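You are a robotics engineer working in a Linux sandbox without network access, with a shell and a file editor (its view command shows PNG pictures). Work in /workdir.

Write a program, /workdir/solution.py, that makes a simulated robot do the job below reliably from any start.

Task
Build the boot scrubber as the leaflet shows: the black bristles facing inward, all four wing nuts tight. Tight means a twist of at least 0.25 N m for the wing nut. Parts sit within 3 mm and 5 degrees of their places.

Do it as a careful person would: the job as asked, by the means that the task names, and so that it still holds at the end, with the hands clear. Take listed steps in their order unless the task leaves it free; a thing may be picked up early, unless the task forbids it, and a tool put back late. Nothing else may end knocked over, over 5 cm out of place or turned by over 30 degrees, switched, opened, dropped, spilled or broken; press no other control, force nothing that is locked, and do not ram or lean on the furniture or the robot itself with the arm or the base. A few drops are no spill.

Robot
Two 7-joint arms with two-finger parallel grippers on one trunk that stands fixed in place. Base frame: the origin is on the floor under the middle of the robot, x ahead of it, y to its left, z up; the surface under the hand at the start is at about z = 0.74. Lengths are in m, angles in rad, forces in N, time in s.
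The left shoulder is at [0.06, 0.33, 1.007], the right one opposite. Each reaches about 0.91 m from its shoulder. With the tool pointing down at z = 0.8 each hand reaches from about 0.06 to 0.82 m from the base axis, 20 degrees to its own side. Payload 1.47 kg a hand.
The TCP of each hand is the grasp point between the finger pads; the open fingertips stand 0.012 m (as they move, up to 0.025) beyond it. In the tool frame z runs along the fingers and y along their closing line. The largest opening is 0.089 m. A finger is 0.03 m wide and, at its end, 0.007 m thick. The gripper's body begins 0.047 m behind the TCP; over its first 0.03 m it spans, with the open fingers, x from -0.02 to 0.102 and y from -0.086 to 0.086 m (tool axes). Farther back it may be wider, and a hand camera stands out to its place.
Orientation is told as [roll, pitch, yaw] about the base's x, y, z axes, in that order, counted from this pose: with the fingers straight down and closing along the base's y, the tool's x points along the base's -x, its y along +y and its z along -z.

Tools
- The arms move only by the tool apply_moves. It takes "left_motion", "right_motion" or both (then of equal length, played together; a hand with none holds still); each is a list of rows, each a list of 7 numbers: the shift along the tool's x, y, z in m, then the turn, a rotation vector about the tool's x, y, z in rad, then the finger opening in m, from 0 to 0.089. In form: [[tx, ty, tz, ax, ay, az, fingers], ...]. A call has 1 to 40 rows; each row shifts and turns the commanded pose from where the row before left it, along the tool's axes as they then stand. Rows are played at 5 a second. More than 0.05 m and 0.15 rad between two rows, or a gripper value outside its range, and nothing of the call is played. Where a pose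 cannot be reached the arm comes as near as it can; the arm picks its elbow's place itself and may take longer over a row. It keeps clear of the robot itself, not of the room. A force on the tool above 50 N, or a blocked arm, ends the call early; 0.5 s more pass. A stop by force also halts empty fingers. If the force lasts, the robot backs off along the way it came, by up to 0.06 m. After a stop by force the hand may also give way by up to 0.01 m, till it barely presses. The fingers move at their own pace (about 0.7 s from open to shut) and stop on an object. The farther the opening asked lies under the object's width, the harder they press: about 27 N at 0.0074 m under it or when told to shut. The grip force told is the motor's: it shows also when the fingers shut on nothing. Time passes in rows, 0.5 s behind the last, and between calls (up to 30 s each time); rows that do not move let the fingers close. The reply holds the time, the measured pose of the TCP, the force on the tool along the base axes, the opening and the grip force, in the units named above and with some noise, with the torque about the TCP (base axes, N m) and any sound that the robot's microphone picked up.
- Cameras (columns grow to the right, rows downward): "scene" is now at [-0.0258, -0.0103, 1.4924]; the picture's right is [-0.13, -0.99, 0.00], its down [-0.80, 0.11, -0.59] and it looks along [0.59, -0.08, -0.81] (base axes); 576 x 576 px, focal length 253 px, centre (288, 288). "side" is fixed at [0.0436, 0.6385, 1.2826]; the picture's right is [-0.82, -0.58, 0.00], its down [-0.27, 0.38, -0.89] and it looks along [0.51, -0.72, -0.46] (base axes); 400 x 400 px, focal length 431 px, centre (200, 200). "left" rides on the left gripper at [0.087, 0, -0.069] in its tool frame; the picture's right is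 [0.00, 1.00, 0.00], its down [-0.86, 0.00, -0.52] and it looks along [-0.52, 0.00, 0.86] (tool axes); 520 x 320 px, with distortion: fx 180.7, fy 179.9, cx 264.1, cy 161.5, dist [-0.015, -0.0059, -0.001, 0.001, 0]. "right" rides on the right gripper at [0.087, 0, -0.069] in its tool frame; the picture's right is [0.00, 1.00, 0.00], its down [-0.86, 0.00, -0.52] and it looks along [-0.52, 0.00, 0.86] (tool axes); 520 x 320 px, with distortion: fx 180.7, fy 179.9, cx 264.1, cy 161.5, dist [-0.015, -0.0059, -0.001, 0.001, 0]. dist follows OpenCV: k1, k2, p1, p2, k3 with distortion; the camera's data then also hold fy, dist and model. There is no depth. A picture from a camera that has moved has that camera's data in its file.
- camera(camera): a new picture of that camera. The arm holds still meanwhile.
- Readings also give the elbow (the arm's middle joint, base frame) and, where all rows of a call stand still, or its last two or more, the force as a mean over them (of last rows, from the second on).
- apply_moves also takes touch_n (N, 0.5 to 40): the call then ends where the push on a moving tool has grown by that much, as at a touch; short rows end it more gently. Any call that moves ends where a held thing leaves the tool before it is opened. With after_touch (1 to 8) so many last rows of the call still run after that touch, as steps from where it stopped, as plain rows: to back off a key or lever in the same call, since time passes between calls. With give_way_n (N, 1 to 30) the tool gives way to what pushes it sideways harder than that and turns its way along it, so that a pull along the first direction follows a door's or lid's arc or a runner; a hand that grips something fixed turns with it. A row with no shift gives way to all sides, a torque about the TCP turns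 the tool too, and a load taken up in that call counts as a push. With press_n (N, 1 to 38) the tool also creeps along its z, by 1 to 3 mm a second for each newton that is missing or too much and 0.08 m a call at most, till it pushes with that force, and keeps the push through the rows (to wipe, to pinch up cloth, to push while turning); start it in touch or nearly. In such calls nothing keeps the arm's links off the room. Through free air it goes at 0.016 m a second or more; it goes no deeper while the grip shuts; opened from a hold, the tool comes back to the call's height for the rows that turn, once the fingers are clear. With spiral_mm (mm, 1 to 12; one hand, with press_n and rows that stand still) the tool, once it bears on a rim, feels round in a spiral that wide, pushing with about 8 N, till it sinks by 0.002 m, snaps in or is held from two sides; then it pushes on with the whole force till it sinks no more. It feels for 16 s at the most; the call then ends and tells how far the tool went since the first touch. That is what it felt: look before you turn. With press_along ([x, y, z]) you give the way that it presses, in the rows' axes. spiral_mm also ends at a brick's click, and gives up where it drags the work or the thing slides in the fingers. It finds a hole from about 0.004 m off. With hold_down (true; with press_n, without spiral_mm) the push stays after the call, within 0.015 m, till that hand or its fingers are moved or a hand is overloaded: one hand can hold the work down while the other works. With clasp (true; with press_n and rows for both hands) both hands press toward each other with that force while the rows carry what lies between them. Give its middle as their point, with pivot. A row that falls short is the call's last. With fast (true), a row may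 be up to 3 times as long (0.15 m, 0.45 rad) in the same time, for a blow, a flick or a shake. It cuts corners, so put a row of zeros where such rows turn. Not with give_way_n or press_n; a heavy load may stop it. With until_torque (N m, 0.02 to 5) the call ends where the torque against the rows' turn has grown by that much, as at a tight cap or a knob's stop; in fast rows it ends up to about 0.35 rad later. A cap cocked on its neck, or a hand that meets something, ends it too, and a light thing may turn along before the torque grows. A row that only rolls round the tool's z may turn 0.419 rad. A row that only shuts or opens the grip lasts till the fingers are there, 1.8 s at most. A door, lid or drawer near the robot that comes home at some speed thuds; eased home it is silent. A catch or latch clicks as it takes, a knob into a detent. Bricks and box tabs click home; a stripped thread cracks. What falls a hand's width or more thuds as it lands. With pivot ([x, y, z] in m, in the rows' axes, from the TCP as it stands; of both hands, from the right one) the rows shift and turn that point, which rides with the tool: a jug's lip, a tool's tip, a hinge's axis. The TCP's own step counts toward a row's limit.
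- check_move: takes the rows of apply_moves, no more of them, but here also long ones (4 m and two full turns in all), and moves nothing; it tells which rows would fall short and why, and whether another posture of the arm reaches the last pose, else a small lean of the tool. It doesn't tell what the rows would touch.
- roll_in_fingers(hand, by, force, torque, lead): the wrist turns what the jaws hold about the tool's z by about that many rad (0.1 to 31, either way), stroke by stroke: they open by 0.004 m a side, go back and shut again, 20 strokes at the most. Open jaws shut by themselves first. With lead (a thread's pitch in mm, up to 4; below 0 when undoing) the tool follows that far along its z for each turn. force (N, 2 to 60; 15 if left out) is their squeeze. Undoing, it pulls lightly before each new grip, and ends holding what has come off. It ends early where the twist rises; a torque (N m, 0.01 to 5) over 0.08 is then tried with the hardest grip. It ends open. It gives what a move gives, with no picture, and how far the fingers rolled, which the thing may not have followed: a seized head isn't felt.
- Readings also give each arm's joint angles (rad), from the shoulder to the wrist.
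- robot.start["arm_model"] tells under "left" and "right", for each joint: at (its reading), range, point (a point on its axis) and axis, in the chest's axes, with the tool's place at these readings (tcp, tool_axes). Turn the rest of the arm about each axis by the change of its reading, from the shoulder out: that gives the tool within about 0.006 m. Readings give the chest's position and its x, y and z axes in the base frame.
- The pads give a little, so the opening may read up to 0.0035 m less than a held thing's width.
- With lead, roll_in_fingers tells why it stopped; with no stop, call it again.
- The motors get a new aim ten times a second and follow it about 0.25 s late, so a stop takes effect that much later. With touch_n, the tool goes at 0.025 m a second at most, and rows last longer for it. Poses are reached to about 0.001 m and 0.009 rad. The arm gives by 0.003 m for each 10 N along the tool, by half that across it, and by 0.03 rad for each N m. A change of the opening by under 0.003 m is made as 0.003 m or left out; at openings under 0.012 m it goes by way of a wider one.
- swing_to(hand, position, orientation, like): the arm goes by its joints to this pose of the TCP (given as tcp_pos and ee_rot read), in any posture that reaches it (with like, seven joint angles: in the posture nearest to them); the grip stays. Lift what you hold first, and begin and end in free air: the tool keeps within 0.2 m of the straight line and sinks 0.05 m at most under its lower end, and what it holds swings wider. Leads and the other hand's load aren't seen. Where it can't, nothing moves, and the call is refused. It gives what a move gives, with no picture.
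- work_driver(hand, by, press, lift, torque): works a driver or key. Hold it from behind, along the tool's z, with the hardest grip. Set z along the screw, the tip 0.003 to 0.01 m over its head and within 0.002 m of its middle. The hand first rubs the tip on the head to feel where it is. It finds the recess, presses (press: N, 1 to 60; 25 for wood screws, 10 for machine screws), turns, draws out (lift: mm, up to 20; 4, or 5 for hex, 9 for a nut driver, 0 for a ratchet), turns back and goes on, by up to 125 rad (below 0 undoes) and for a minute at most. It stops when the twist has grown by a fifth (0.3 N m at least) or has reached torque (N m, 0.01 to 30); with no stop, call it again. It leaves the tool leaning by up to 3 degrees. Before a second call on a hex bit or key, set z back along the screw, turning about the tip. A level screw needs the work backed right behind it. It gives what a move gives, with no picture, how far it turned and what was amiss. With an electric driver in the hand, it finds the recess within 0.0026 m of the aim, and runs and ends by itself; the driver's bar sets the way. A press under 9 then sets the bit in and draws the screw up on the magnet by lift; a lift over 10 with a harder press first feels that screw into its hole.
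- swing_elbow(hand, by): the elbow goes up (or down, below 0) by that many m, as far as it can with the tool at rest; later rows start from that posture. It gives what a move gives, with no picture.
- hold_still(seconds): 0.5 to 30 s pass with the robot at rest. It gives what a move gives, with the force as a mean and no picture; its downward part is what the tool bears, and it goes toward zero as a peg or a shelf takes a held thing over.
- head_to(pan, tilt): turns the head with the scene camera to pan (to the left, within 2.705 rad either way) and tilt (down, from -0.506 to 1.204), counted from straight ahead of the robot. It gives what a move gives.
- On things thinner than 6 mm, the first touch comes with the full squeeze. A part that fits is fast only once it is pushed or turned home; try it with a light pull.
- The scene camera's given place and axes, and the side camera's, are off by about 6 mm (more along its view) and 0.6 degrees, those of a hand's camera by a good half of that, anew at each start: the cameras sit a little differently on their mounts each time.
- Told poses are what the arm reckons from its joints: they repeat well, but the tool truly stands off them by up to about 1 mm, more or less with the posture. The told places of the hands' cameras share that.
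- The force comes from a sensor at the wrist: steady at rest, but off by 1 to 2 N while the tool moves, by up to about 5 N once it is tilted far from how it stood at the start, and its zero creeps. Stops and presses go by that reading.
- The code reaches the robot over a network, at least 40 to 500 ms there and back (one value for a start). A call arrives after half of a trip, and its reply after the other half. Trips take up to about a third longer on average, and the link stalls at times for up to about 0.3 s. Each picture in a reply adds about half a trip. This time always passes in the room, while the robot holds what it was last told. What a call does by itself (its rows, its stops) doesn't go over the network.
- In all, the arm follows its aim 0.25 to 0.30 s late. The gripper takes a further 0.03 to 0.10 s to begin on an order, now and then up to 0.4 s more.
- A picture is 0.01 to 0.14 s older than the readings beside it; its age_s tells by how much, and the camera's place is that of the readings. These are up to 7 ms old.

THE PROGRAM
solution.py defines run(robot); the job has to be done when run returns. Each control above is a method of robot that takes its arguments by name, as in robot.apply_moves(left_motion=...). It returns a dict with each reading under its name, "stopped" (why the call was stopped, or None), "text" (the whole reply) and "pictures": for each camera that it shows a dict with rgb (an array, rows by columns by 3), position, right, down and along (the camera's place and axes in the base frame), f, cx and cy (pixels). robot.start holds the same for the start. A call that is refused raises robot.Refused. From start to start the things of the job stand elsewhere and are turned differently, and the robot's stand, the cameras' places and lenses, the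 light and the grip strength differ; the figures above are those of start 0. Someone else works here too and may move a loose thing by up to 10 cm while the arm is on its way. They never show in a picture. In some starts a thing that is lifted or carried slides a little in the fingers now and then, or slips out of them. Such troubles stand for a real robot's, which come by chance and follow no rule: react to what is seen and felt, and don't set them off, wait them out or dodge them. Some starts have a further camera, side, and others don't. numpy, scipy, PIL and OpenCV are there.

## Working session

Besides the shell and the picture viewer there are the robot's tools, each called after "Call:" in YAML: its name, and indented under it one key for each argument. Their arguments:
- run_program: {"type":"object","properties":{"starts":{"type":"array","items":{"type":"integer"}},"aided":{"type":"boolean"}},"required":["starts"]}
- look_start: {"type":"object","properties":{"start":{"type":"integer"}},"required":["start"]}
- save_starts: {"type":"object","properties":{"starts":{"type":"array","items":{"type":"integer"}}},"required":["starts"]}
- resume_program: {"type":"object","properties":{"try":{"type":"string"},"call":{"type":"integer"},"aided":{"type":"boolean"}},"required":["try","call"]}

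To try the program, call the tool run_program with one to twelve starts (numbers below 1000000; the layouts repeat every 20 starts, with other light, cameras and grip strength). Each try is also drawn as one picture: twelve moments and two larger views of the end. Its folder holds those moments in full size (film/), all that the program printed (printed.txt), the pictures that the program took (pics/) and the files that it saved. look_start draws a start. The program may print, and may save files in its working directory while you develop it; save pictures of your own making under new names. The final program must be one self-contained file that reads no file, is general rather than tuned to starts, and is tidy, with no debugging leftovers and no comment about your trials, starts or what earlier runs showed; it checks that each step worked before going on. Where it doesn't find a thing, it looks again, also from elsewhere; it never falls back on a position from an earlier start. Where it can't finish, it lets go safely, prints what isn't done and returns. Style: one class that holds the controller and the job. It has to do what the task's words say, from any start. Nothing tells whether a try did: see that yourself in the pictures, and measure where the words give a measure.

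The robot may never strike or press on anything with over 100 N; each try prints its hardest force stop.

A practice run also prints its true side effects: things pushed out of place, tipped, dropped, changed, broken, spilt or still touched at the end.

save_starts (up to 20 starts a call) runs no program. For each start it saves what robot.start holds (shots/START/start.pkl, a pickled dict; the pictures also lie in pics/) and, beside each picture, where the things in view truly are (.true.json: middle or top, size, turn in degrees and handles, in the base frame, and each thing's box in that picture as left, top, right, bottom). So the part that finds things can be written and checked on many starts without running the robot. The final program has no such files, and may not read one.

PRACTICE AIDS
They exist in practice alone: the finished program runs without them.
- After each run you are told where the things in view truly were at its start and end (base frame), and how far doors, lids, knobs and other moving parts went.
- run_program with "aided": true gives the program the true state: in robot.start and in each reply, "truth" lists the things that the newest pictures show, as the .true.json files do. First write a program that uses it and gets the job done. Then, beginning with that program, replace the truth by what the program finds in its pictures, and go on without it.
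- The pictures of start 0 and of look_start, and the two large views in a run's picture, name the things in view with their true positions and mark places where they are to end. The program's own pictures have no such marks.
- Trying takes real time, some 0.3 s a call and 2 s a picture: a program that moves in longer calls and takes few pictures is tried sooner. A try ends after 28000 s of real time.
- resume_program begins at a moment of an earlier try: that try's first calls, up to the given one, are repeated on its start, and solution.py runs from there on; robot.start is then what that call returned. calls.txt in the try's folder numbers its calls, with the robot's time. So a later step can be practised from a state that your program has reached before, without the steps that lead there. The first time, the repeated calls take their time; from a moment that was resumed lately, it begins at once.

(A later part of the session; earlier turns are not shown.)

```bash
cd /workdir; mkdir -p dev view; cat > dev/survey.py <<'E'
import json,glob,pickle,numpy as np,cv2
for s in range(20):
    d=pickle.load(open(f'shots/{s}/start.pkl','rb'))
    t=json.load(open(f'shots/{s}/pics/000_scene.true.json'))
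    print('---',s,list(d['pictures']),d['left_tcp_pos'],d['right_tcp_pos'],d['chest position'],d['head pan, tilt'])
    for o in t['things']:
        print('   ',o['name'],o['centre'],o['size'],o['yaw'],o['tilt'],o['foot_top_z'])
ims=[cv2.imread(f'shots/{s}/pics/000_scene.png')[130:400,60:520] for s in range(20)]
for k in range(2):
    cv2.imwrite(f'view/scenes{k}.png',np.vstack([np.hstack(ims[k*12+r*3:k*12+r*3+3] + [ims[0]*0]*(3-len(ims[k*12+r*3:k*12+r*3+3]))) for r in range(4 if k==0 else 3)]))
E
python3 dev/survey.py
```

```text
--- 0 ['scene', 'right', 'left', 'side'] [0.4563, 0.0769, 1.032] [0.3547, -0.1661, 1.0945] [0.0001, 0.0, 1.0071] [-0.133, 0.937]
    scrubber frame [0.481, -0.053, 0.794] [0.27, 0.225, 0.108] -1.0 0 [0.74, 0.848]
    sole brush [0.565, 0.186, 0.761] [0.05, 0.18, 0.042] -85.0 0 [0.74, 0.782]
    side brush [0.574, 0.291, 0.76] [0.056, 0.18, 0.04] -78.0 0 [0.74, 0.78]
    sole brush [0.552, -0.247, 0.761] [0.05, 0.18, 0.042] 98.0 0 [0.74, 0.782]
    side brush [0.693, -0.387, 0.76] [0.056, 0.18, 0.04] -120.0 0 [0.74, 0.78]
    mud bar [0.392, 0.214, 0.766] [0.14, 0.006, 0.045] -101.0 0 [0.744, 0.789]
    wing nut [0.663, -0.006, 0.751] [0.041, 0.018, 0.021] -67.0 0 [0.74, 0.761]
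    wing nut [0.347, -0.342, 0.751] [0.041, 0.018, 0.021] 59.0 0 [0.74, 0.761]
    wing nut [0.343, -0.233, 0.751] [0.041, 0.018, 0.021] -80.0 0 [0.74, 0.761]
    wing nut [0.408, -0.5, 0.751] [0.041, 0.018, 0.021] 67.0 0 [0.74, 0.761]
    slotted rest [0.392, 0.214, 0.748] [0.1, 0.05, 0.016] -101.0 0 [0.74, 0.756]
    peg board [0.399, -0.305, 0.748] [0.23, 0.05, 0.017] -90.0 0 [0.74, 0.757]
    scrubber leaflet [0.837, 0.055, 0.873] [0.42, 0.193, 0.265] -79.0 0 [0.74, 1.005]
--- 1 ['scene', 'right', 'left', 'side'] [0.3887, 0.0443, 1.0924] [0.373, -0.2735, 1.1211] [-0.0, 0.0, 1.007] [-0.115, 0.956]
    scrubber frame [0.516, -0.056, 0.794] [0.27, 0.225, 0.108] -12.0 0 [0.74, 0.848]
    sole brush [0.617, 0.173, 0.761] [0.05, 0.18, 0.042] 117.0 0 [0.74, 0.782]
    side brush [0.467, 0.322, 0.76] [0.056, 0.18, 0.04] 108.0 0 [0.74, 0.78]
    sole brush [0.591, -0.245, 0.761] [0.05, 0.18, 0.042] -91.0 0 [0.74, 0.782]
    side brush [0.522, -0.352, 0.76] [0.056, 0.18, 0.04] -91.0 0 [0.74, 0.78]
    mud bar [0.322, 0.187, 0.766] [0.14, 0.006, 0.045] -89.0 0 [0.744, 0.789]
    wing nut [0.31, -0.023, 0.751] [0.041, 0.018, 0.021] 127.0 0 [0.74, 0.761]
    wing nut [0.318, -0.157, 0.751] [0.041, 0.018, 0.021] -102.0 0 [0.74, 0.761]
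    wing nut [0.383, -0.519, 0.751] [0.041, 0.018, 0.021] 151.0 0 [0.74, 0.761]
    wing nut [0.521, -0.439, 0.751] [0.041, 0.018, 0.021] 178.0 0 [0.74, 0.761]
    slotted rest [0.322, 0.187, 0.748] [0.1, 0.05, 0.016] -89.0 0 [0.74, 0.756]
    peg board [0.349, -0.355, 0.748] [0.23, 0.05, 0.017] -90.0 0 [0.74, 0.757]
--- 2 ['scene', 'right', 'left', 'side'] [0.4288, 0.1737, 1.0387] [0.3586, -0.159, 1.1038] [0.0001, -0.0, 1.0071] [0.01, 0.976]
    scrubber frame [0.483, 0.077, 0.794] [0.27, 0.225, 0.108] -98.0 0 [0.74, 0.848]
    sole brush [0.481, 0.286, 0.761] [0.05, 0.18, 0.042] -89.0 0 [0.74, 0.782]
    side brush [0.554, 0.439, 0.76] [0.056, 0.18, 0.04] 49.0 0 [0.74, 0.78]
    sole brush [0.581, -0.16, 0.761] [0.05, 0.18, 0.042] 80.0 0 [0.74, 0.782]
    side brush [0.443, -0.392, 0.76] [0.056, 0.18, 0.04] 2.0 0 [0.74, 0.78]
    mud bar [0.381, 0.401, 0.766] [0.14, 0.006, 0.045] -97.0 0 [0.744, 0.789]
    wing nut [0.517, -0.245, 0.751] [0.041, 0.018, 0.021] -62.0 0 [0.74, 0.761]
    wing nut [0.315, 0.19, 0.751] [0.041, 0.018, 0.021] -80.0 0 [0.74, 0.761]
    wing nut [0.305, -0.263, 0.751] [0.041, 0.018, 0.021] -96.0 0 [0.74, 0.761]
    wing nut [0.388, -0.13, 0.759] [0.041, 0.018, 0.021] -176.0 0 [0.748, 0.769]
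    peg board [0.365, -0.214, 0.748] [0.23, 0.05, 0.017] -92.0 0 [0.74, 0.757]
    slotted rest [0.381, 0.401, 0.748] [0.1, 0.05, 0.016] -97.0 0 [0.74, 0.756]
--- 3 ['scene', 'right', 'left', 'side'] [0.4133, 0.2087, 1.0648] [0.3653, -0.1416, 1.0804] [-0.0001, -0.0001, 1.007] [0.063, 1.019]
    scrubber frame [0.45, 0.029, 0.794] [0.27, 0.225, 0.108] -81.0 0 [0.74, 0.848]
    sole brush [0.432, 0.269, 0.761] [0.05, 0.18, 0.042] -93.0 0 [0.74, 0.782]
    side brush [0.563, 0.384, 0.76] [0.056, 0.18, 0.04] 70.0 0 [0.74, 0.78]
    sole brush [0.449, -0.191, 0.761] [0.05, 0.18, 0.042] -87.0 0 [0.74, 0.782]
    side brush [0.531, -0.319, 0.76] [0.056, 0.18, 0.04] -131.0 0 [0.74, 0.78]
    mud bar [0.282, 0.321, 0.766] [0.14, 0.006, 0.045] -99.0 0 [0.744, 0.789]
    wing nut [0.27, -0.007, 0.751] [0.041, 0.018, 0.021] -146.0 0 [0.74, 0.761]
    wing nut [0.299, -0.225, 0.759] [0.041, 0.018, 0.021] 0.0 0 [0.748, 0.769]
    wing nut [0.255, -0.168, 0.751] [0.041, 0.018, 0.021] 83.0 0 [0.74, 0.761]
    wing nut [0.373, -0.349, 0.751] [0.041, 0.018, 0.021] 66.0 0 [0.74, 0.761]
    peg board [0.299, -0.255, 0.748] [0.23, 0.05, 0.017] -90.0 0 [0.74, 0.757]
    slotted rest [0.282, 0.321, 0.748] [0.1, 0.05, 0.016] -99.0 0 [0.74, 0.756]
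    scrubber leaflet [0.745, 0.061, 0.873] [0.42, 0.193, 0.265] -80.0 0 [0.74, 1.005]
--- 4 ['scene', 'right', 'left', 'side'] [0.3792, 0.0984, 1.0643] [0.3769, -0.268, 1.1171] [-0.0002, 0.0001, 1.007] [0.005, 1.162]
    scrubber frame [0.442, 0.019, 0.794] [0.27, 0.225, 0.108] -89.0 0 [0.74, 0.848]
    sole brush [0.458, 0.239, 0.761] [0.05, 0.18, 0.042] -88.0 0 [0.74, 0.782]
    side brush [0.445, 0.377, 0.76] [0.056, 0.18, 0.04] 126.0 0 [0.74, 0.78]
    sole brush [0.481, -0.171, 0.761] [0.05, 0.18, 0.042] -92.0 0 [0.74, 0.782]
    side brush [0.429, -0.357, 0.76] [0.056, 0.18, 0.04] -168.0 0 [0.74, 0.78]
    mud bar [0.287, 0.277, 0.766] [0.14, 0.006, 0.045] -87.0 0 [0.744, 0.789]
    wing nut [0.325, -0.296, 0.759] [0.041, 0.018, 0.021] 173.0 0 [0.748, 0.769]
    wing nut [0.291, 0.018, 0.751] [0.041, 0.018, 0.021] -78.0 0 [0.74, 0.761]
    wing nut [0.253, -0.203, 0.751] [0.041, 0.018, 0.021] -78.0 0 [0.74, 0.761]
    wing nut [0.353, -0.393, 0.748] [0.041, 0.018, 0.021] 77.0 124 [0.734, 0.761]
    slotted rest [0.287, 0.277, 0.748] [0.1, 0.05, 0.016] -87.0 0 [0.74, 0.756]
    peg board [0.303, -0.276, 0.748] [0.23, 0.05, 0.017] -92.0 0 [0.74, 0.757]
--- 5 ['scene', 'right', 'left', 'side'] [0.377, 0.1053, 1.075] [0.508, -0.3541, 1.0565] [-0.0, 0.0001, 1.007] [-0.023, 0.976]
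    scrubber frame [0.434, 0.049, 0.794] [0.27, 0.225, 0.108] -90.0 0 [0.74, 0.848]
    sole brush [0.375, 0.295, 0.761] [0.05, 0.18, 0.042] 4.0 0 [0.74, 0.782]
    side brush [0.527, 0.371, 0.76] [0.056, 0.18, 0.04] -54.0 0 [0.74, 0.78]
    sole brush [0.485, -0.134, 0.761] [0.05, 0.18, 0.042] -88.0 0 [0.74, 0.782]
    side brush [0.45, -0.26, 0.76] [0.056, 0.18, 0.04] 84.0 0 [0.74, 0.78]
    mud bar [0.285, 0.328, 0.766] [0.14, 0.006, 0.045] -99.0 0 [0.744, 0.789]
    wing nut [0.41, -0.436, 0.751] [0.041, 0.018, 0.021] -64.0 0 [0.74, 0.761]
    wing nut [0.447, -0.341, 0.751] [0.041, 0.018, 0.021] -139.0 0 [0.74, 0.761]
    wing nut [0.264, -0.102, 0.751] [0.041, 0.018, 0.021] -74.0 0 [0.74, 0.761]
    wing nut [0.377, -0.363, 0.751] [0.041, 0.018, 0.021] 0.0 0 [0.74, 0.761]
    peg board [0.299, -0.255, 0.748] [0.23, 0.05, 0.017] -90.0 0 [0.74, 0.757]
    slotted rest [0.285, 0.328, 0.748] [0.1, 0.05, 0.016] -99.0 0 [0.74, 0.756]
--- 6 ['scene', 'right', 'left', 'side'] [0.4455, 0.1257, 1.0613] [0.4225, -0.1908, 1.033] [-0.0002, 0.0001, 1.0071] [-0.045, 0.768]
    scrubber frame [0.561, 0.03, 0.794] [0.27, 0.225, 0.108] -90.0 0 [0.74, 0.848]
    sole brush [0.614, 0.236, 0.761] [0.05, 0.18, 0.042] -107.0 0 [0.74, 0.782]
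    side brush [0.647, 0.352, 0.76] [0.056, 0.18, 0.04] 78.0 0 [0.74, 0.78]
    sole brush [0.599, -0.196, 0.761] [0.05, 0.18, 0.042] 93.0 0 [0.74, 0.782]
    side brush [0.688, -0.343, 0.76] [0.056, 0.18, 0.04] -22.0 0 [0.74, 0.78]
    mud bar [0.447, 0.312, 0.766] [0.14, 0.006, 0.045] -94.0 0 [0.744, 0.789]
    wing nut [0.393, -0.093, 0.751] [0.041, 0.018, 0.021] 125.0 0 [0.74, 0.761]
    wing nut [0.419, -0.366, 0.754] [0.041, 0.018, 0.021] 24.0 35 [0.732, 0.775]
    wing nut [0.543, -0.266, 0.751] [0.041, 0.018, 0.021] 45.0 0 [0.74, 0.761]
    wing nut [0.573, -0.469, 0.751] [0.041, 0.018, 0.021] -5.0 0 [0.74, 0.761]
    peg board [0.437, -0.264, 0.748] [0.23, 0.05, 0.017] -80.0 0 [0.74, 0.757]
    slotted rest [0.447, 0.312, 0.748] [0.1, 0.05, 0.016] -94.0 0 [0.74, 0.756]
--- 7 ['scene', 'right', 'left', 'side'] [0.3799, 0.0927, 1.1334] [0.4051, -0.2236, 1.0564] [-0.0, 0.0001, 1.0071] [0.035, 0.815]
    scrubber frame [0.59, 0.027, 0.794] [0.27, 0.225, 0.108] 92.0 0 [0.74, 0.848]
    sole brush [0.629, 0.257, 0.761] [0.05, 0.18, 0.042] -78.0 0 [0.74, 0.782]
    side brush [0.663, 0.387, 0.76] [0.056, 0.18, 0.04] -114.0 0 [0.74, 0.78]
    sole brush [0.593, -0.184, 0.761] [0.05, 0.18, 0.042] 105.0 0 [0.74, 0.782]
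    side brush [0.775, -0.318, 0.76] [0.056, 0.18, 0.04] -69.0 0 [0.74, 0.78]
    mud bar [0.43, 0.248, 0.766] [0.14, 0.006, 0.045] -85.0 0 [0.744, 0.789]
    wing nut [0.578, -0.422, 0.751] [0.041, 0.018, 0.021] -97.0 0 [0.74, 0.761]
    wing nut [0.395, -0.203, 0.751] [0.041, 0.018, 0.021] 160.0 0 [0.74, 0.761]
    wing nut [0.532, -0.3, 0.751] [0.041, 0.018, 0.021] -160.0 0 [0.74, 0.761]
    wing nut [0.44, -0.147, 0.759] [0.041, 0.018, 0.021] 8.0 0 [0.748, 0.769]
    peg board [0.449, -0.255, 0.748] [0.23, 0.05, 0.017] -90.0 0 [0.74, 0.757]
    slotted rest [0.43, 0.248, 0.748] [0.1, 0.05, 0.016] -85.0 0 [0.74, 0.756]
--- 8 ['scene', 'right', 'left', 'side'] [0.3903, 0.0371, 1.0765] [0.415, -0.4876, 1.0255] [0.0001, -0.0001, 1.0071] [-0.094, 1.0]
    scrubber frame [0.423, 0.005, 0.794] [0.27, 0.225, 0.108] 173.0 0 [0.74, 0.848]
    sole brush [0.453, 0.194, 0.761] [0.05, 0.18, 0.042] -85.0 0 [0.74, 0.782]
    side brush [0.503, 0.362, 0.76] [0.056, 0.18, 0.04] 30.0 0 [0.74, 0.78]
    sole brush [0.477, -0.187, 0.761] [0.05, 0.18, 0.042] -94.0 0 [0.74, 0.782]
    side brush [0.411, -0.392, 0.76] [0.056, 0.18, 0.04] -8.0 0 [0.74, 0.78]
    mud bar [0.296, 0.286, 0.766] [0.14, 0.006, 0.045] -80.0 0 [0.744, 0.789]
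    wing nut [0.333, -0.45, 0.751] [0.041, 0.018, 0.021] -177.0 0 [0.74, 0.761]
    wing nut [0.513, -0.264, 0.751] [0.041, 0.018, 0.021] 51.0 0 [0.74, 0.761]
    wing nut [0.256, -0.472, 0.751] [0.041, 0.018, 0.021] -84.0 0 [0.74, 0.761]
    wing nut [0.291, -0.203, 0.759] [0.041, 0.018, 0.021] -20.0 2 [0.747, 0.771]
    peg board [0.294, -0.284, 0.748] [0.23, 0.05, 0.017] -76.0 0 [0.74, 0.757]
    scrubber leaflet [0.699, -0.008, 0.873] [0.42, 0.193, 0.265] -92.0 0 [0.74, 1.005]
    slotted rest [0.296, 0.286, 0.748] [0.1, 0.05, 0.016] -80.0 0 [0.74, 0.756]
--- 9 ['scene', 'right', 'left', 'side'] [0.3896, 0.0366, 1.0751] [0.3988, -0.331, 1.0665] [0.0, 0.0, 1.007] [0.094, 0.967]
    scrubber frame [0.488, 0.031, 0.794] [0.27, 0.225, 0.108] -96.0 0 [0.74, 0.848]
    sole brush [0.564, 0.249, 0.761] [0.05, 0.18, 0.042] -98.0 0 [0.74, 0.782]
    side brush [0.434, 0.407, 0.76] [0.056, 0.18, 0.04] -7.0 0 [0.74, 0.78]
    sole brush [0.485, -0.176, 0.761] [0.05, 0.18, 0.042] -87.0 0 [0.74, 0.782]
    side brush [0.508, -0.283, 0.76] [0.056, 0.18, 0.04] -77.0 0 [0.74, 0.78]
    mud bar [0.349, 0.294, 0.766] [0.14, 0.006, 0.045] -96.0 0 [0.744, 0.789]
    wing nut [0.384, -0.365, 0.754] [0.041, 0.018, 0.021] -18.0 38 [0.732, 0.776]
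    wing nut [0.318, -0.015, 0.751] [0.041, 0.018, 0.021] 93.0 0 [0.74, 0.761]
    wing nut [0.438, -0.407, 0.751] [0.041, 0.018, 0.021] -31.0 0 [0.74, 0.761]
    wing nut [0.495, -0.387, 0.751] [0.041, 0.018, 0.021] -106.0 0 [0.74, 0.761]
    peg board [0.349, -0.255, 0.748] [0.23, 0.05, 0.017] -90.0 0 [0.74, 0.757]
    slotted rest [0.349, 0.294, 0.748] [0.1, 0.05, 0.016] -96.0 0 [0.74, 0.756]
    scrubber leaflet [0.747, -0.081, 0.873] [0.42, 0.193, 0.265] -86.0 0 [0.74, 1.005]
--- 10 ['scene', 'right', 'left', 'side'] [0.4092, 0.2161, 1.0516] [0.3822, -0.0844, 1.1245] [0.0001, -0.0, 1.007] [0.126, 1.042]
    scrubber frame [0.394, 0.133, 0.794] [0.27, 0.225, 0.108] -89.0 0 [0.74, 0.848]
    sole brush [0.451, 0.328, 0.761] [0.05, 0.18, 0.042] -94.0 0 [0.74, 0.782]
    side brush [0.502, 0.421, 0.76] [0.056, 0.18, 0.04] -92.0 0 [0.74, 0.78]
    sole brush [0.438, -0.057, 0.761] [0.05, 0.18, 0.042] -89.0 0 [0.74, 0.782]
    side brush [0.405, -0.264, 0.76] [0.056, 0.18, 0.04] -2.0 0 [0.74, 0.78]
    mud bar [0.304, 0.443, 0.766] [0.14, 0.006, 0.045] -89.0 0 [0.744, 0.789]
    wing nut [0.253, 0.022, 0.751] [0.041, 0.018, 0.021] 86.0 0 [0.74, 0.761]
    wing nut [0.347, -0.185, 0.749] [0.041, 0.018, 0.021] -90.0 90 [0.736, 0.762]
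    wing nut [0.259, -0.184, 0.751] [0.041, 0.018, 0.021] -164.0 0 [0.74, 0.761]
    wing nut [0.52, -0.28, 0.751] [0.041, 0.018, 0.021] 94.0 0 [0.74, 0.761]
    slotted rest [0.304, 0.443, 0.748] [0.1, 0.05, 0.016] -89.0 0 [0.74, 0.756]
    scrubber leaflet [0.678, 0.027, 0.873] [0.42, 0.193, 0.265] -95.0 0 [0.74, 1.005]
    peg board [0.305, -0.2, 0.748] [0.23, 0.05, 0.017] -89.0 0 [0.74, 0.757]
--- 11 ['scene', 'right', 'left', 'side'] [0.3606, 0.1525, 1.1201] [0.42, -0.1946, 1.0865] [0.0, -0.0001, 1.0072] [0.122, 0.899]
    scrubber frame [0.639, 0.086, 0.794] [0.27, 0.225, 0.108] 88.0 0 [0.74, 0.848]
    sole brush [0.612, 0.497, 0.761] [0.05, 0.18, 0.042] 83.0 0 [0.74, 0.782]
    side brush [0.626, 0.294, 0.76] [0.056, 0.18, 0.04] -101.0 0 [0.74, 0.78]
    sole brush [0.67, -0.192, 0.761] [0.05, 0.18, 0.042] -76.0 0 [0.74, 0.782]
    side brush [0.626, -0.323, 0.76] [0.056, 0.18, 0.04] 110.0 0 [0.74, 0.78]
    mud bar [0.467, 0.265, 0.766] [0.14, 0.006, 0.045] -72.0 0 [0.744, 0.789]
    wing nut [0.44, 0.038, 0.751] [0.041, 0.018, 0.021] 19.0 0 [0.74, 0.761]
    wing nut [0.531, -0.122, 0.751] [0.041, 0.018, 0.021] 67.0 0 [0.74, 0.761]
    wing nut [0.401, -0.13, 0.749] [0.041, 0.018, 0.021] -95.0 90 [0.736, 0.762]
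    wing nut [0.405, -0.021, 0.751] [0.041, 0.018, 0.021] -27.0 0 [0.74, 0.761]
    peg board [0.447, -0.203, 0.748] [0.23, 0.05, 0.017] -92.0 0 [0.74, 0.757]
    slotted rest [0.467, 0.265, 0.748] [0.1, 0.05, 0.016] -72.0 0 [0.74, 0.756]
--- 12 ['scene', 'right', 'left', 'side'] [0.5492, 0.0744, 1.118] [0.346, -0.3078, 1.1167] [-0.0, -0.0001, 1.007] [-0.091, 0.96]
    scrubber frame [0.479, -0.041, 0.794] [0.27, 0.225, 0.108] -180.0 0 [0.74, 0.848]
    sole brush [0.518, 0.17, 0.761] [0.05, 0.18, 0.042] 122.0 0 [0.74, 0.782]
    side brush [0.459, 0.335, 0.76] [0.056, 0.18, 0.04] -54.0 0 [0.74, 0.78]
    sole brush [0.539, -0.211, 0.761] [0.05, 0.18, 0.042] 98.0 0 [0.74, 0.782]
    side brush [0.501, -0.422, 0.76] [0.056, 0.18, 0.04] -27.0 0 [0.74, 0.78]
    mud bar [0.365, 0.16, 0.766] [0.14, 0.006, 0.045] -98.0 0 [0.744, 0.789]
    wing nut [0.346, -0.488, 0.751] [0.041, 0.018, 0.021] 7.0 0 [0.74, 0.761]
    wing nut [0.378, -0.528, 0.751] [0.041, 0.018, 0.021] 3.0 0 [0.74, 0.761]
    wing nut [0.509, -0.284, 0.751] [0.041, 0.018, 0.021] 4.0 0 [0.74, 0.761]
    wing nut [0.312, -0.378, 0.759] [0.041, 0.018, 0.021] -34.0 0 [0.748, 0.769]
    peg board [0.293, -0.33, 0.748] [0.23, 0.05, 0.017] -82.0 0 [0.74, 0.757]
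    scrubber leaflet [0.749, -0.065, 0.873] [0.42, 0.193, 0.265] -92.0 0 [0.74, 1.005]
    slotted rest [0.365, 0.16, 0.748] [0.1, 0.05, 0.016] -98.0 0 [0.74, 0.756]
--- 13 ['scene', 'right', 'left', 'side'] [0.4436, 0.1323, 1.0631] [0.4336, -0.1628, 1.051] [0.0001, 0.0001, 1.007] [0.099, 1.002]
    scrubber frame [0.411, 0.08, 0.794] [0.27, 0.225, 0.108] -89.0 0 [0.74, 0.848]
    sole brush [0.477, 0.322, 0.761] [0.05, 0.18, 0.042] -130.0 0 [0.74, 0.782]
    side brush [0.504, 0.465, 0.76] [0.056, 0.18, 0.04] -95.0 0 [0.74, 0.78]
    sole brush [0.588, 0.083, 0.761] [0.05, 0.18, 0.042] -1.0 0 [0.74, 0.782]
    side brush [0.512, -0.189, 0.76] [0.056, 0.18, 0.04] -85.0 0 [0.74, 0.78]
    mud bar [0.341, 0.336, 0.766] [0.14, 0.006, 0.045] -95.0 0 [0.744, 0.789]
    wing nut [0.368, -0.232, 0.759] [0.041, 0.018, 0.021] 114.0 0 [0.748, 0.769]
    wing nut [0.526, -0.309, 0.751] [0.041, 0.018, 0.021] -172.0 0 [0.74, 0.761]
    wing nut [0.481, -0.256, 0.751] [0.041, 0.018, 0.021] 166.0 0 [0.74, 0.761]
    wing nut [0.411, -0.391, 0.751] [0.041, 0.018, 0.021] 100.0 0 [0.74, 0.761]
    peg board [0.357, -0.199, 0.748] [0.23, 0.05, 0.017] -93.0 0 [0.74, 0.757]
    slotted rest [0.341, 0.336, 0.748] [0.1, 0.05, 0.016] -95.0 0 [0.74, 0.756]
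    scrubber leaflet [0.779, 0.064, 0.873] [0.42, 0.193, 0.265] -100.0 0 [0.74, 1.005]
--- 14 ['scene', 'right', 'left', 'side'] [0.4557, -0.0807, 1.0295] [0.4408, -0.465, 1.0538] [0.0001, -0.0, 1.0071] [-0.195, 1.025]
    scrubber frame [0.405, -0.081, 0.794] [0.27, 0.225, 0.108] -91.0 0 [0.74, 0.848]
    sole brush [0.482, 0.127, 0.761] [0.05, 0.18, 0.042] 102.0 0 [0.74, 0.782]
    side brush [0.478, 0.264, 0.76] [0.056, 0.18, 0.04] -59.0 0 [0.74, 0.78]
    sole brush [0.431, -0.309, 0.761] [0.05, 0.18, 0.042] -88.0 0 [0.74, 0.782]
    side brush [0.449, -0.471, 0.76] [0.056, 0.18, 0.04] 171.0 0 [0.74, 0.78]
    mud bar [0.278, 0.214, 0.766] [0.14, 0.006, 0.045] -94.0 0 [0.744, 0.789]
    wing nut [0.285, -0.519, 0.751] [0.041, 0.018, 0.021] 165.0 0 [0.74, 0.761]
    wing nut [0.245, -0.217, 0.751] [0.041, 0.018, 0.021] 62.0 0 [0.74, 0.761]
    wing nut [0.248, -0.385, 0.751] [0.041, 0.018, 0.021] 108.0 0 [0.74, 0.761]
    wing nut [0.298, -0.298, 0.759] [0.041, 0.018, 0.021] 79.0 0 [0.748, 0.769]
    peg board [0.299, -0.355, 0.748] [0.23, 0.05, 0.017] -90.0 0 [0.74, 0.757]
    scrubber leaflet [0.777, -0.034, 0.873] [0.42, 0.193, 0.265] -88.0 0 [0.74, 1.005]
    slotted rest [0.278, 0.214, 0.748] [0.1, 0.05, 0.016] -94.0 0 [0.74, 0.756]
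--- 15 ['scene', 'right', 'left', 'side'] [0.4291, 0.1761, 1.0429] [0.3647, -0.1436, 1.1064] [0.0001, 0.0001, 1.007] [0.03, 0.874]
    scrubber frame [0.546, 0.072, 0.794] [0.27, 0.225, 0.108] -93.0 0 [0.74, 0.848]
    sole brush [0.624, 0.303, 0.761] [0.05, 0.18, 0.042] -82.0 0 [0.74, 0.782]
    side brush [0.551, 0.394, 0.76] [0.056, 0.18, 0.04] -97.0 0 [0.74, 0.78]
    sole brush [0.596, -0.144, 0.761] [0.05, 0.18, 0.042] -73.0 0 [0.74, 0.782]
    side brush [0.607, -0.305, 0.76] [0.056, 0.18, 0.04] -147.0 0 [0.74, 0.78]
    mud bar [0.393, 0.325, 0.766] [0.14, 0.006, 0.045] -102.0 0 [0.744, 0.789]
    wing nut [0.389, 0.131, 0.751] [0.041, 0.018, 0.021] 134.0 0 [0.74, 0.761]
    wing nut [0.48, -0.382, 0.751] [0.041, 0.018, 0.021] -101.0 0 [0.74, 0.761]
    wing nut [0.458, -0.219, 0.748] [0.041, 0.018, 0.021] 93.0 124 [0.734, 0.761]
    wing nut [0.336, -0.226, 0.751] [0.041, 0.018, 0.021] 91.0 0 [0.74, 0.761]
    slotted rest [0.393, 0.325, 0.748] [0.1, 0.05, 0.016] -102.0 0 [0.74, 0.756]
    peg board [0.407, -0.203, 0.748] [0.23, 0.05, 0.017] -95.0 0 [0.74, 0.757]
--- 16 ['scene', 'right', 'left', 'side'] [0.3782, 0.102, 1.0688] [0.3898, -0.2497, 1.0843] [0.0001, -0.0, 1.0068] [-0.052, 0.969]
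    scrubber frame [0.501, 0.034, 0.794] [0.27, 0.225, 0.108] -97.0 0 [0.74, 0.848]
    sole brush [0.499, 0.23, 0.761] [0.05, 0.18, 0.042] -93.0 0 [0.74, 0.782]
    side brush [0.635, 0.372, 0.76] [0.056, 0.18, 0.04] -20.0 0 [0.74, 0.78]
    sole brush [0.539, -0.18, 0.761] [0.05, 0.18, 0.042] -79.0 0 [0.74, 0.782]
    side brush [0.597, -0.273, 0.76] [0.056, 0.18, 0.04] -90.0 0 [0.74, 0.78]
    mud bar [0.327, 0.313, 0.766] [0.14, 0.006, 0.045] -94.0 0 [0.744, 0.789]
    wing nut [0.571, -0.345, 0.751] [0.041, 0.018, 0.021] 53.0 0 [0.74, 0.761]
    wing nut [0.501, -0.436, 0.751] [0.041, 0.018, 0.021] -63.0 0 [0.74, 0.761]
    wing nut [0.364, -0.34, 0.759] [0.041, 0.018, 0.021] -49.0 0 [0.748, 0.769]
    wing nut [0.327, -0.428, 0.751] [0.041, 0.018, 0.021] -123.0 0 [0.74, 0.761]
    peg board [0.365, -0.271, 0.748] [0.23, 0.05, 0.017] -90.0 0 [0.74, 0.757]
    slotted rest [0.327, 0.313, 0.748] [0.1, 0.05, 0.016] -94.0 0 [0.74, 0.756]
--- 17 ['scene', 'right', 'left', 'side'] [0.3529, 0.1701, 1.1175] [0.3678, -0.1346, 1.1113] [-0.0002, -0.0, 1.0069] [0.147, 0.972]
    scrubber frame [0.505, 0.084, 0.794] [0.27, 0.225, 0.108] 175.0 0 [0.74, 0.848]
    sole brush [0.6, 0.279, 0.761] [0.05, 0.18, 0.042] -92.0 0 [0.74, 0.782]
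    side brush [0.513, 0.426, 0.76] [0.056, 0.18, 0.04] 161.0 0 [0.74, 0.78]
    sole brush [0.592, -0.117, 0.761] [0.05, 0.18, 0.042] -82.0 0 [0.74, 0.782]
    side brush [0.555, -0.214, 0.76] [0.056, 0.18, 0.04] -95.0 0 [0.74, 0.78]
    mud bar [0.399, 0.298, 0.766] [0.14, 0.006, 0.045] -68.0 0 [0.744, 0.789]
    wing nut [0.505, -0.296, 0.751] [0.041, 0.018, 0.021] 40.0 0 [0.74, 0.761]
    wing nut [0.345, -0.106, 0.751] [0.041, 0.018, 0.021] -2.0 0 [0.74, 0.761]
    wing nut [0.699, -0.185, 0.751] [0.041, 0.018, 0.021] 162.0 0 [0.74, 0.761]
    wing nut [0.328, -0.265, 0.751] [0.041, 0.018, 0.021] -132.0 0 [0.74, 0.761]
    peg board [0.399, -0.205, 0.748] [0.23, 0.05, 0.017] -90.0 0 [0.74, 0.757]
    slotted rest [0.399, 0.298, 0.748] [0.1, 0.05, 0.016] -68.0 0 [0.74, 0.756]
--- 18 ['scene', 'right', 'left', 'side'] [0.4343, 0.16, 1.0524] [0.4088, -0.2164, 1.0383] [0.0, 0.0, 1.0068] [-0.129, 0.953]
    scrubber frame [0.544, 0.041, 0.794] [0.27, 0.225, 0.108] -90.0 0 [0.74, 0.848]
    sole brush [0.661, 0.253, 0.761] [0.05, 0.18, 0.042] -106.0 0 [0.74, 0.782]
    side brush [0.76, 0.395, 0.76] [0.056, 0.18, 0.04] -62.0 0 [0.74, 0.78]
    sole brush [0.591, -0.162, 0.761] [0.05, 0.18, 0.042] -92.0 0 [0.74, 0.782]
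    side brush [0.589, -0.271, 0.76] [0.056, 0.18, 0.04] -89.0 0 [0.74, 0.78]
    mud bar [0.437, 0.268, 0.766] [0.14, 0.006, 0.045] -103.0 0 [0.744, 0.789]
    wing nut [0.403, -0.08, 0.751] [0.041, 0.018, 0.021] 90.0 0 [0.74, 0.761]
    wing nut [0.505, -0.405, 0.751] [0.041, 0.018, 0.021] -83.0 0 [0.74, 0.761]
    wing nut [0.638, -0.38, 0.751] [0.041, 0.018, 0.021] -63.0 0 [0.74, 0.761]
    wing nut [0.447, -0.411, 0.751] [0.041, 0.018, 0.021] 17.0 0 [0.74, 0.761]
    peg board [0.449, -0.255, 0.748] [0.23, 0.05, 0.017] -90.0 0 [0.74, 0.757]
    slotted rest [0.437, 0.268, 0.748] [0.1, 0.05, 0.016] -103.0 0 [0.74, 0.756]
--- 19 ['scene', 'right', 'left', 'side'] [0.3612, 0.152, 1.0937] [0.4102, -0.215, 1.0469] [0.0002, -0.0001, 1.0068] [0.007, 0.951]
    scrubber frame [0.507, -0.007, 0.794] [0.27, 0.225, 0.108] -87.0 0 [0.74, 0.848]
    sole brush [0.559, 0.212, 0.761] [0.05, 0.18, 0.042] -86.0 0 [0.74, 0.782]
    side brush [0.574, 0.374, 0.76] [0.056, 0.18, 0.04] -166.0 0 [0.74, 0.78]
    sole brush [0.489, -0.217, 0.761] [0.05, 0.18, 0.042] -80.0 0 [0.74, 0.782]
    side brush [0.474, -0.369, 0.76] [0.056, 0.18, 0.04] 23.0 0 [0.74, 0.78]
    mud bar [0.388, 0.289, 0.766] [0.14, 0.006, 0.045] -83.0 0 [0.744, 0.789]
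    wing nut [0.36, -0.05, 0.751] [0.041, 0.018, 0.021] -95.0 0 [0.74, 0.761]
    wing nut [0.596, -0.359, 0.751] [0.041, 0.018, 0.021] 56.0 0 [0.74, 0.761]
    wing nut [0.302, -0.024, 0.751] [0.041, 0.018, 0.021] 121.0 0 [0.74, 0.761]
    wing nut [0.282, -0.405, 0.751] [0.041, 0.018, 0.021] -135.0 0 [0.74, 0.761]
    peg board [0.349, -0.305, 0.748] [0.23, 0.05, 0.017] -90.0 0 [0.74, 0.757]
    slotted rest [0.388, 0.289, 0.748] [0.1, 0.05, 0.016] -83.0 0 [0.74, 0.756]
```

View /workdir/view/scenes0.png

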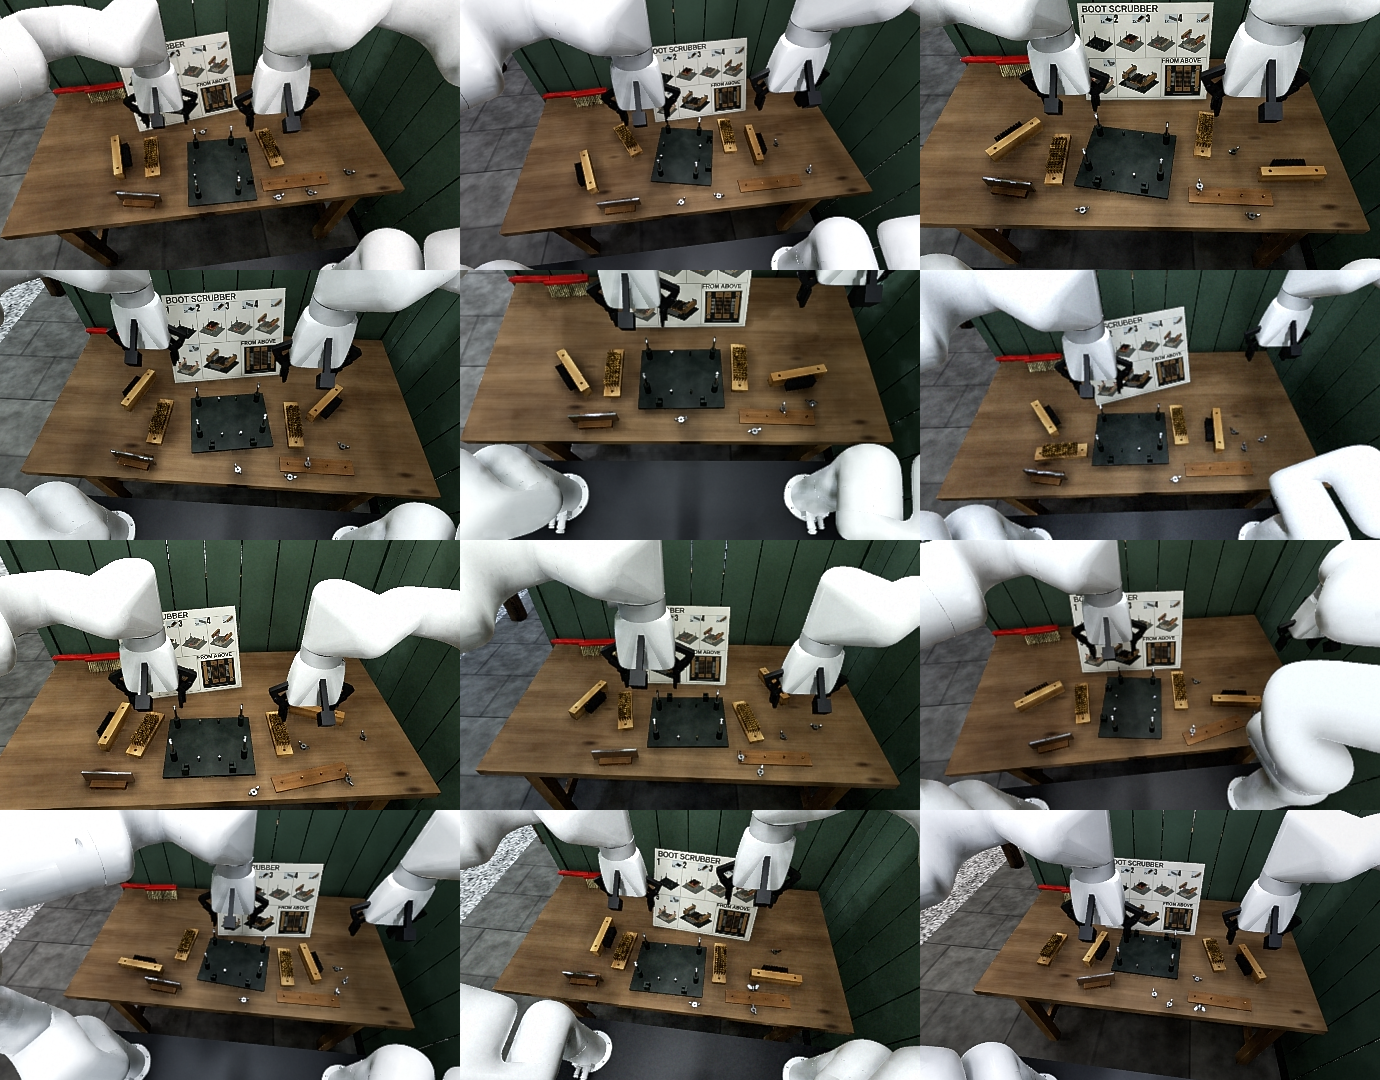

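View /workdir/view/scenes1.png

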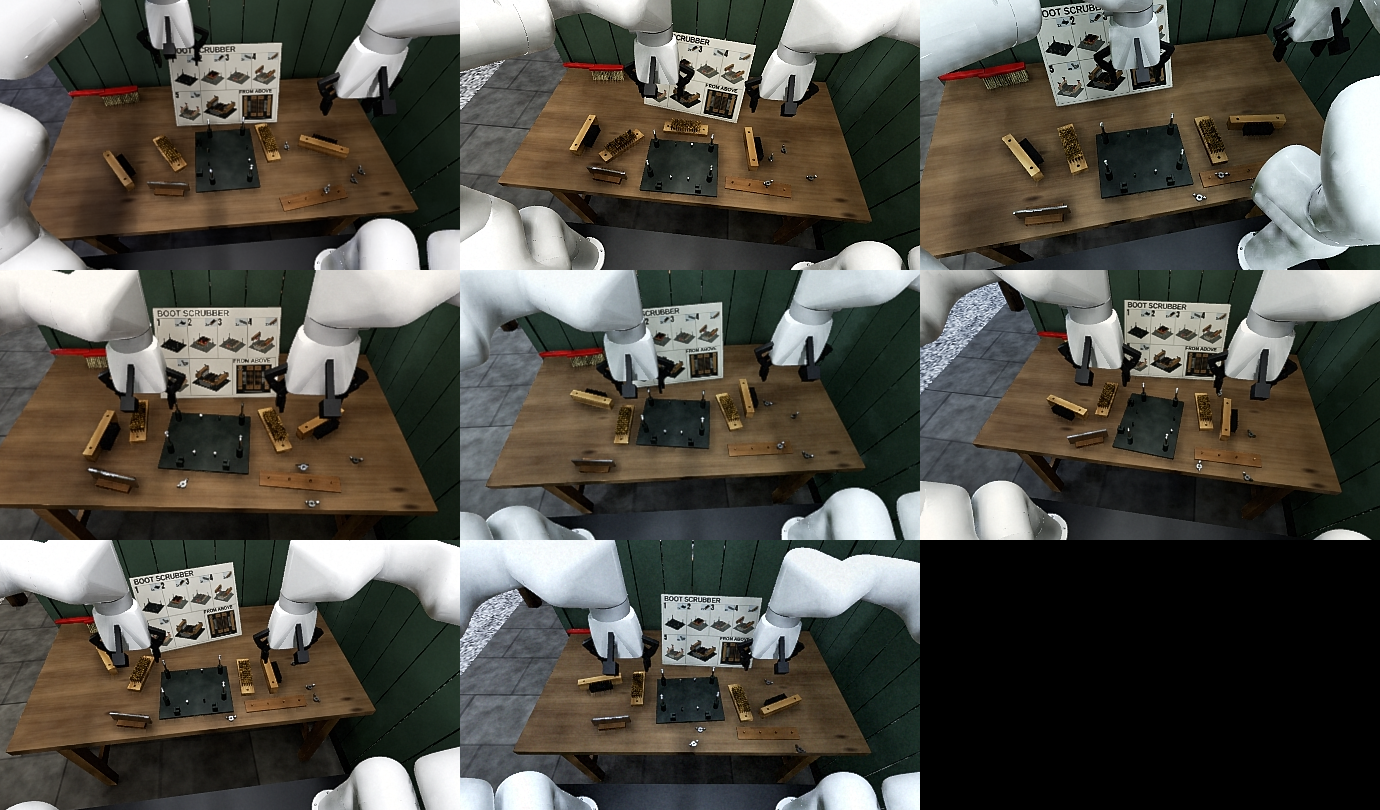

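```bash
cd /workdir; cat > solution.py <<'E'
import numpy as np, pickle, os, sys, time
from scipy.spatial.transform import Rotation as Rot
R0=np.diag([-1.,1,-1])
def rpy(r,p,y): return Rot.from_euler('xyz',[r,p,y]).as_matrix()@R0
class X:
    def __init__(s,robot):
        s.r=robot; s.last=robot.start; s.shots=[]
        s.w={'left':.089,'right':.089}
    def pose(s,h):
        return np.array(s.last[h+'_tcp_pos']),rpy(*s.last[h+'_ee_rot'])
    def go(s,h,p,R,w=None,**k):
        p0,Ra=s.pose(h); p=np.array(p,float)
        if w is not None: s.w[h]=w
        rv=Rot.from_matrix(Ra.T@R).as_rotvec()
        n=int(max(1,np.ceil(np.linalg.norm(p-p0)/.04),np.ceil(np.linalg.norm(rv)/.14)))
        rows=[];Rc=Ra
        for i in range(n):
            rows.append([*(Rc.T@(p-p0)/n),*(rv/n),s.w[h]]); Rc=Rc@Rot.from_rotvec(rv/n).as_matrix()
        s.last=s.r.apply_moves(**{h+'_motion':[[float(x) for x in r] for r in rows]},**k)
        p1,R1=s.pose(h)
        print('go',h,np.round(p,4),np.round(p1-p,4),np.round(Rot.from_matrix(R1.T@R).as_rotvec(),4),s.last['stopped'],list(s.last.get('pictures',{})))
    def pic(s,c,tag):
        r=s.r.camera(camera=c); s.shots.append((tag,c,r)); s.last={**s.last,**r}
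        return r
def run(robot):
    print(os.getcwd(),sys.version,os.path.exists('/workdir/dev'),[a for a in dir(robot) if a[0]!='_'])
    x=X(robot)
    print(robot.start.get('truth'))
    x.go('right',[.35,-.4,1.09],rpy(0,0,0))
    print(x.last['text'])
    r=x.pic('scene','s'); print(r['text'],list(r))
    # leaflet
    L=np.array([.837,.055,.873]); yaw=np.radians(11)
    R=rpy(0,-.5,yaw); along=R@np.array([-.52,0,.86]); right=R@np.array([0,1,0]); down=R@np.array([-.86,0,-.52])
    for d,a,b in [(.26,0,-.02),(.15,.14,.02),(.15,.05,.02),(.15,-.05,.02),(.15,-.14,.02),(.16,-.14,-.05),(.16,0,-.05),(.16,.14,-.05)]:
        c=L-along*d+right*a+down*(b+.03)
        x.go('left',c-R@np.array([.087,0,-.069]),R)
        x.pic('left','leaf')
    x.go('left',[.5,0,1.0],rpy(0,0,0)); x.pic('left','frame')
    for p,y in [([.48,-.05,.92],0),([.42,-.05,.88],0),([.55,-.05,.88],0),([.48,-.05,.9],-1.57),([.48,-.05,.9],1.57),([.565,.186,.84],0),([.574,.291,.84],0),([.574,.291,.84],-1.57),([.574,.291,.84],1.57),([.392,.214,.84],0),([.392,.214,.84],-1.57)]:
        x.go('left',p,rpy(0,0,y)); x.pic('left','part')
    x.go('left',[.4,.35,1.05],rpy(0,0,0))
    for p,y in [([.36,-.29,.9],0),([.343,-.233,.8],0),([.343,-.233,.78],0),([.343,-.233,.79],1.57),([.4,-.3,.8],0)]:
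        x.go('right',p,rpy(0,0,y)); x.pic('right','nut')
    x.go('right',[.35,-.4,1.09],rpy(0,0,0))
    x.pic('scene','s')
    pickle.dump(x.shots,open('shots.pkl','wb'))
E
```

```text
(no output)
```

Call:
run_program:
  starts: [0]
  aided: true

```text
start 0: the program ran to its end; ended at 75 s after 55 calls; force stops 0; side effects: none; picture: runs/003_start0/film.png
truly, at the start (base frame, m): scrubber frame middle [0.481, -0.053, 0.794], turned -1.0 degrees; sole brush middle [0.565, 0.186, 0.761], turned -85.0 degrees; side brush middle [0.574, 0.291, 0.76], turned -78.0 degrees; sole brush middle [0.552, -0.247, 0.761], turned 98.0 degrees; side brush middle [0.693, -0.387, 0.76], turned -120.0 degrees; mud bar middle [0.392, 0.214, 0.766], turned -101.0 degrees; wing nut middle [0.663, -0.006, 0.751], turned -67.0 degrees; wing nut middle [0.347, -0.342, 0.751], turned 59.0 degrees; wing nut middle [0.343, -0.233, 0.751], turned -80.0 degrees; wing nut middle [0.408, -0.5, 0.751], turned 67.0 degrees; slotted rest middle [0.392, 0.214, 0.748], turned -101.0 degrees; peg board middle [0.399, -0.305, 0.748], turned -90.0 degrees; scrubber leaflet middle [0.837, 0.055, 0.873], turned -79.0 degrees
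truly, at the end (base frame, m): scrubber frame middle [0.481, -0.053, 0.794], turned -1.0 degrees; sole brush middle [0.565, 0.186, 0.761], turned -85.0 degrees; side brush middle [0.574, 0.291, 0.76], turned -78.0 degrees; sole brush middle [0.552, -0.247, 0.761], turned 98.0 degrees; side brush middle [0.693, -0.387, 0.76], turned -120.0 degrees; mud bar middle [0.392, 0.214, 0.766], turned -101.0 degrees; wing nut middle [0.663, -0.006, 0.751], turned -67.0 degrees; wing nut middle [0.347, -0.342, 0.751], turned 59.0 degrees; wing nut middle [0.343, -0.233, 0.751], turned -80.0 degrees; wing nut middle [0.408, -0.5, 0.751], turned 67.0 degrees; slotted rest middle [0.392, 0.214, 0.748], turned -101.0 degrees; peg board middle [0.399, -0.305, 0.748], turned -90.0 degrees
-1.222]
chest position: [0.0001, 0.0, 1.0071]
chest axes: [[1.0, -0.0001, 0.0], [0.0001, 1.0, 0.0], [0.0, 0.0, 1.0]]
head pan, tilt: [-0.133, 0.937]
taken ['stopped', 'text', 'taken', 'truth', 'pictures']
go left [0.7277 0.0338 0.9943] [0.0004 0.0007 0.0003] [ 0.004 -0.003  0.   ] None []
go left [0.8146 0.1933 0.9734] [ 0.0003 -0.0016 -0.0001] [-0.006   0.005  -0.0018] None []
go left [0.8318 0.1049 0.9734] [-0.0016 -0.0004 -0.0003] [-0.0006 -0.001   0.0044] None []
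go left [0.8509 0.0068 0.9734] [-0.0206  0.0991 -0.001 ] [-0.0006 -0.003   0.0044] None []
go left [ 0.868  -0.0816  0.9734] [-0.038   0.1853 -0.001 ] [-0.0006 -0.003   0.0044] None []
go left [ 0.8248 -0.09    0.9177] [0.0048 0.1903 0.0533] [-0.0026  0.001   0.0044] None []
go left [0.7981 0.0474 0.9177] [-0.0011  0.0001 -0.0006] [-0.002 -0.003  0.   ] None []
go left [0.7714 0.1849 0.9177] [-0.0001 -0.0004  0.0008] [ 0.0026  0.     -0.0044] None []
go left [0.5 0.  1. ] [ 0.0005 -0.0005 -0.0004] [0. 0. 0.] None []
go left [ 0.48 -0.05  0.92] [ 0.0001 -0.0001  0.0002] [0. 0. 0.] None []
go left [ 0.42 -0.05  0.88] [ 0.0003 -0.0003  0.0002] [-0.002  0.004 -0.   ] None []
go left [ 0.55 -0.05  0.88] [ 0.0003  0.0009 -0.0012] [ 0.002 -0.006 -0.   ] None []
go left [ 0.48 -0.05  0.9 ] [ 0.0086 -0.0011 -0.0026] [ 0.0018 -0.0022  0.224 ] None []
go left [ 0.48 -0.05  0.9 ] [ 0.0013  0.0008 -0.001 ] [-0.001 -0.003 -0.005] None []
go left [0.565 0.186 0.84 ] [-0.0022  0.0006  0.0006] [ 0.002 -0.     0.002] None []
go left [0.574 0.291 0.84 ] [-0.0001  0.0003 -0.0002] [0.    0.    0.003] None []
go left [0.574 0.291 0.84 ] [ 0.      0.0004 -0.0001] [ 0.0019 -0.0008  0.772 ] None []
go left [0.574 0.291 0.84 ] [-0.0002 -0.0002 -0.0006] [0. 0. 0.] None []
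go left [0.392 0.214 0.84 ] [0.0001 0.0003 0.0003] [ 0.002 -0.002 -0.   ] None []
go left [0.392 0.214 0.84 ] [-0.0007 -0.0017  0.0013] [-0.0032  0.0056  0.31  ] None []
go left [0.4  0.35 1.05] [-0.0009  0.0004  0.0001] [0.002 0.003 0.009] None []
go right [ 0.36 -0.29  0.9 ] [-0.0008 -0.0008  0.0001] [-0.002 -0.003 -0.002] None []
go right [ 0.343 -0.233  0.8  ] [0.0006 0.001  0.0001] [-0.004 -0.003  0.   ] None []
go right [ 0.343 -0.233  0.78 ] [ 0.0001 -0.0003  0.0001] [0.009 0.005 0.   ] None []
go right [ 0.343 -0.233  0.79 ] [ 0.0001 -0.0003 -0.003 ] [ 0.     0.    -0.364] None []
go right [ 0.4 -0.3  0.8] [ 0.0004 -0.0004  0.    ] [-0.002 -0.    -0.004] None []
go right [ 0.35 -0.4   1.09] [-0.001   0.0003 -0.0001] [0.    0.002 0.   ] None []
```

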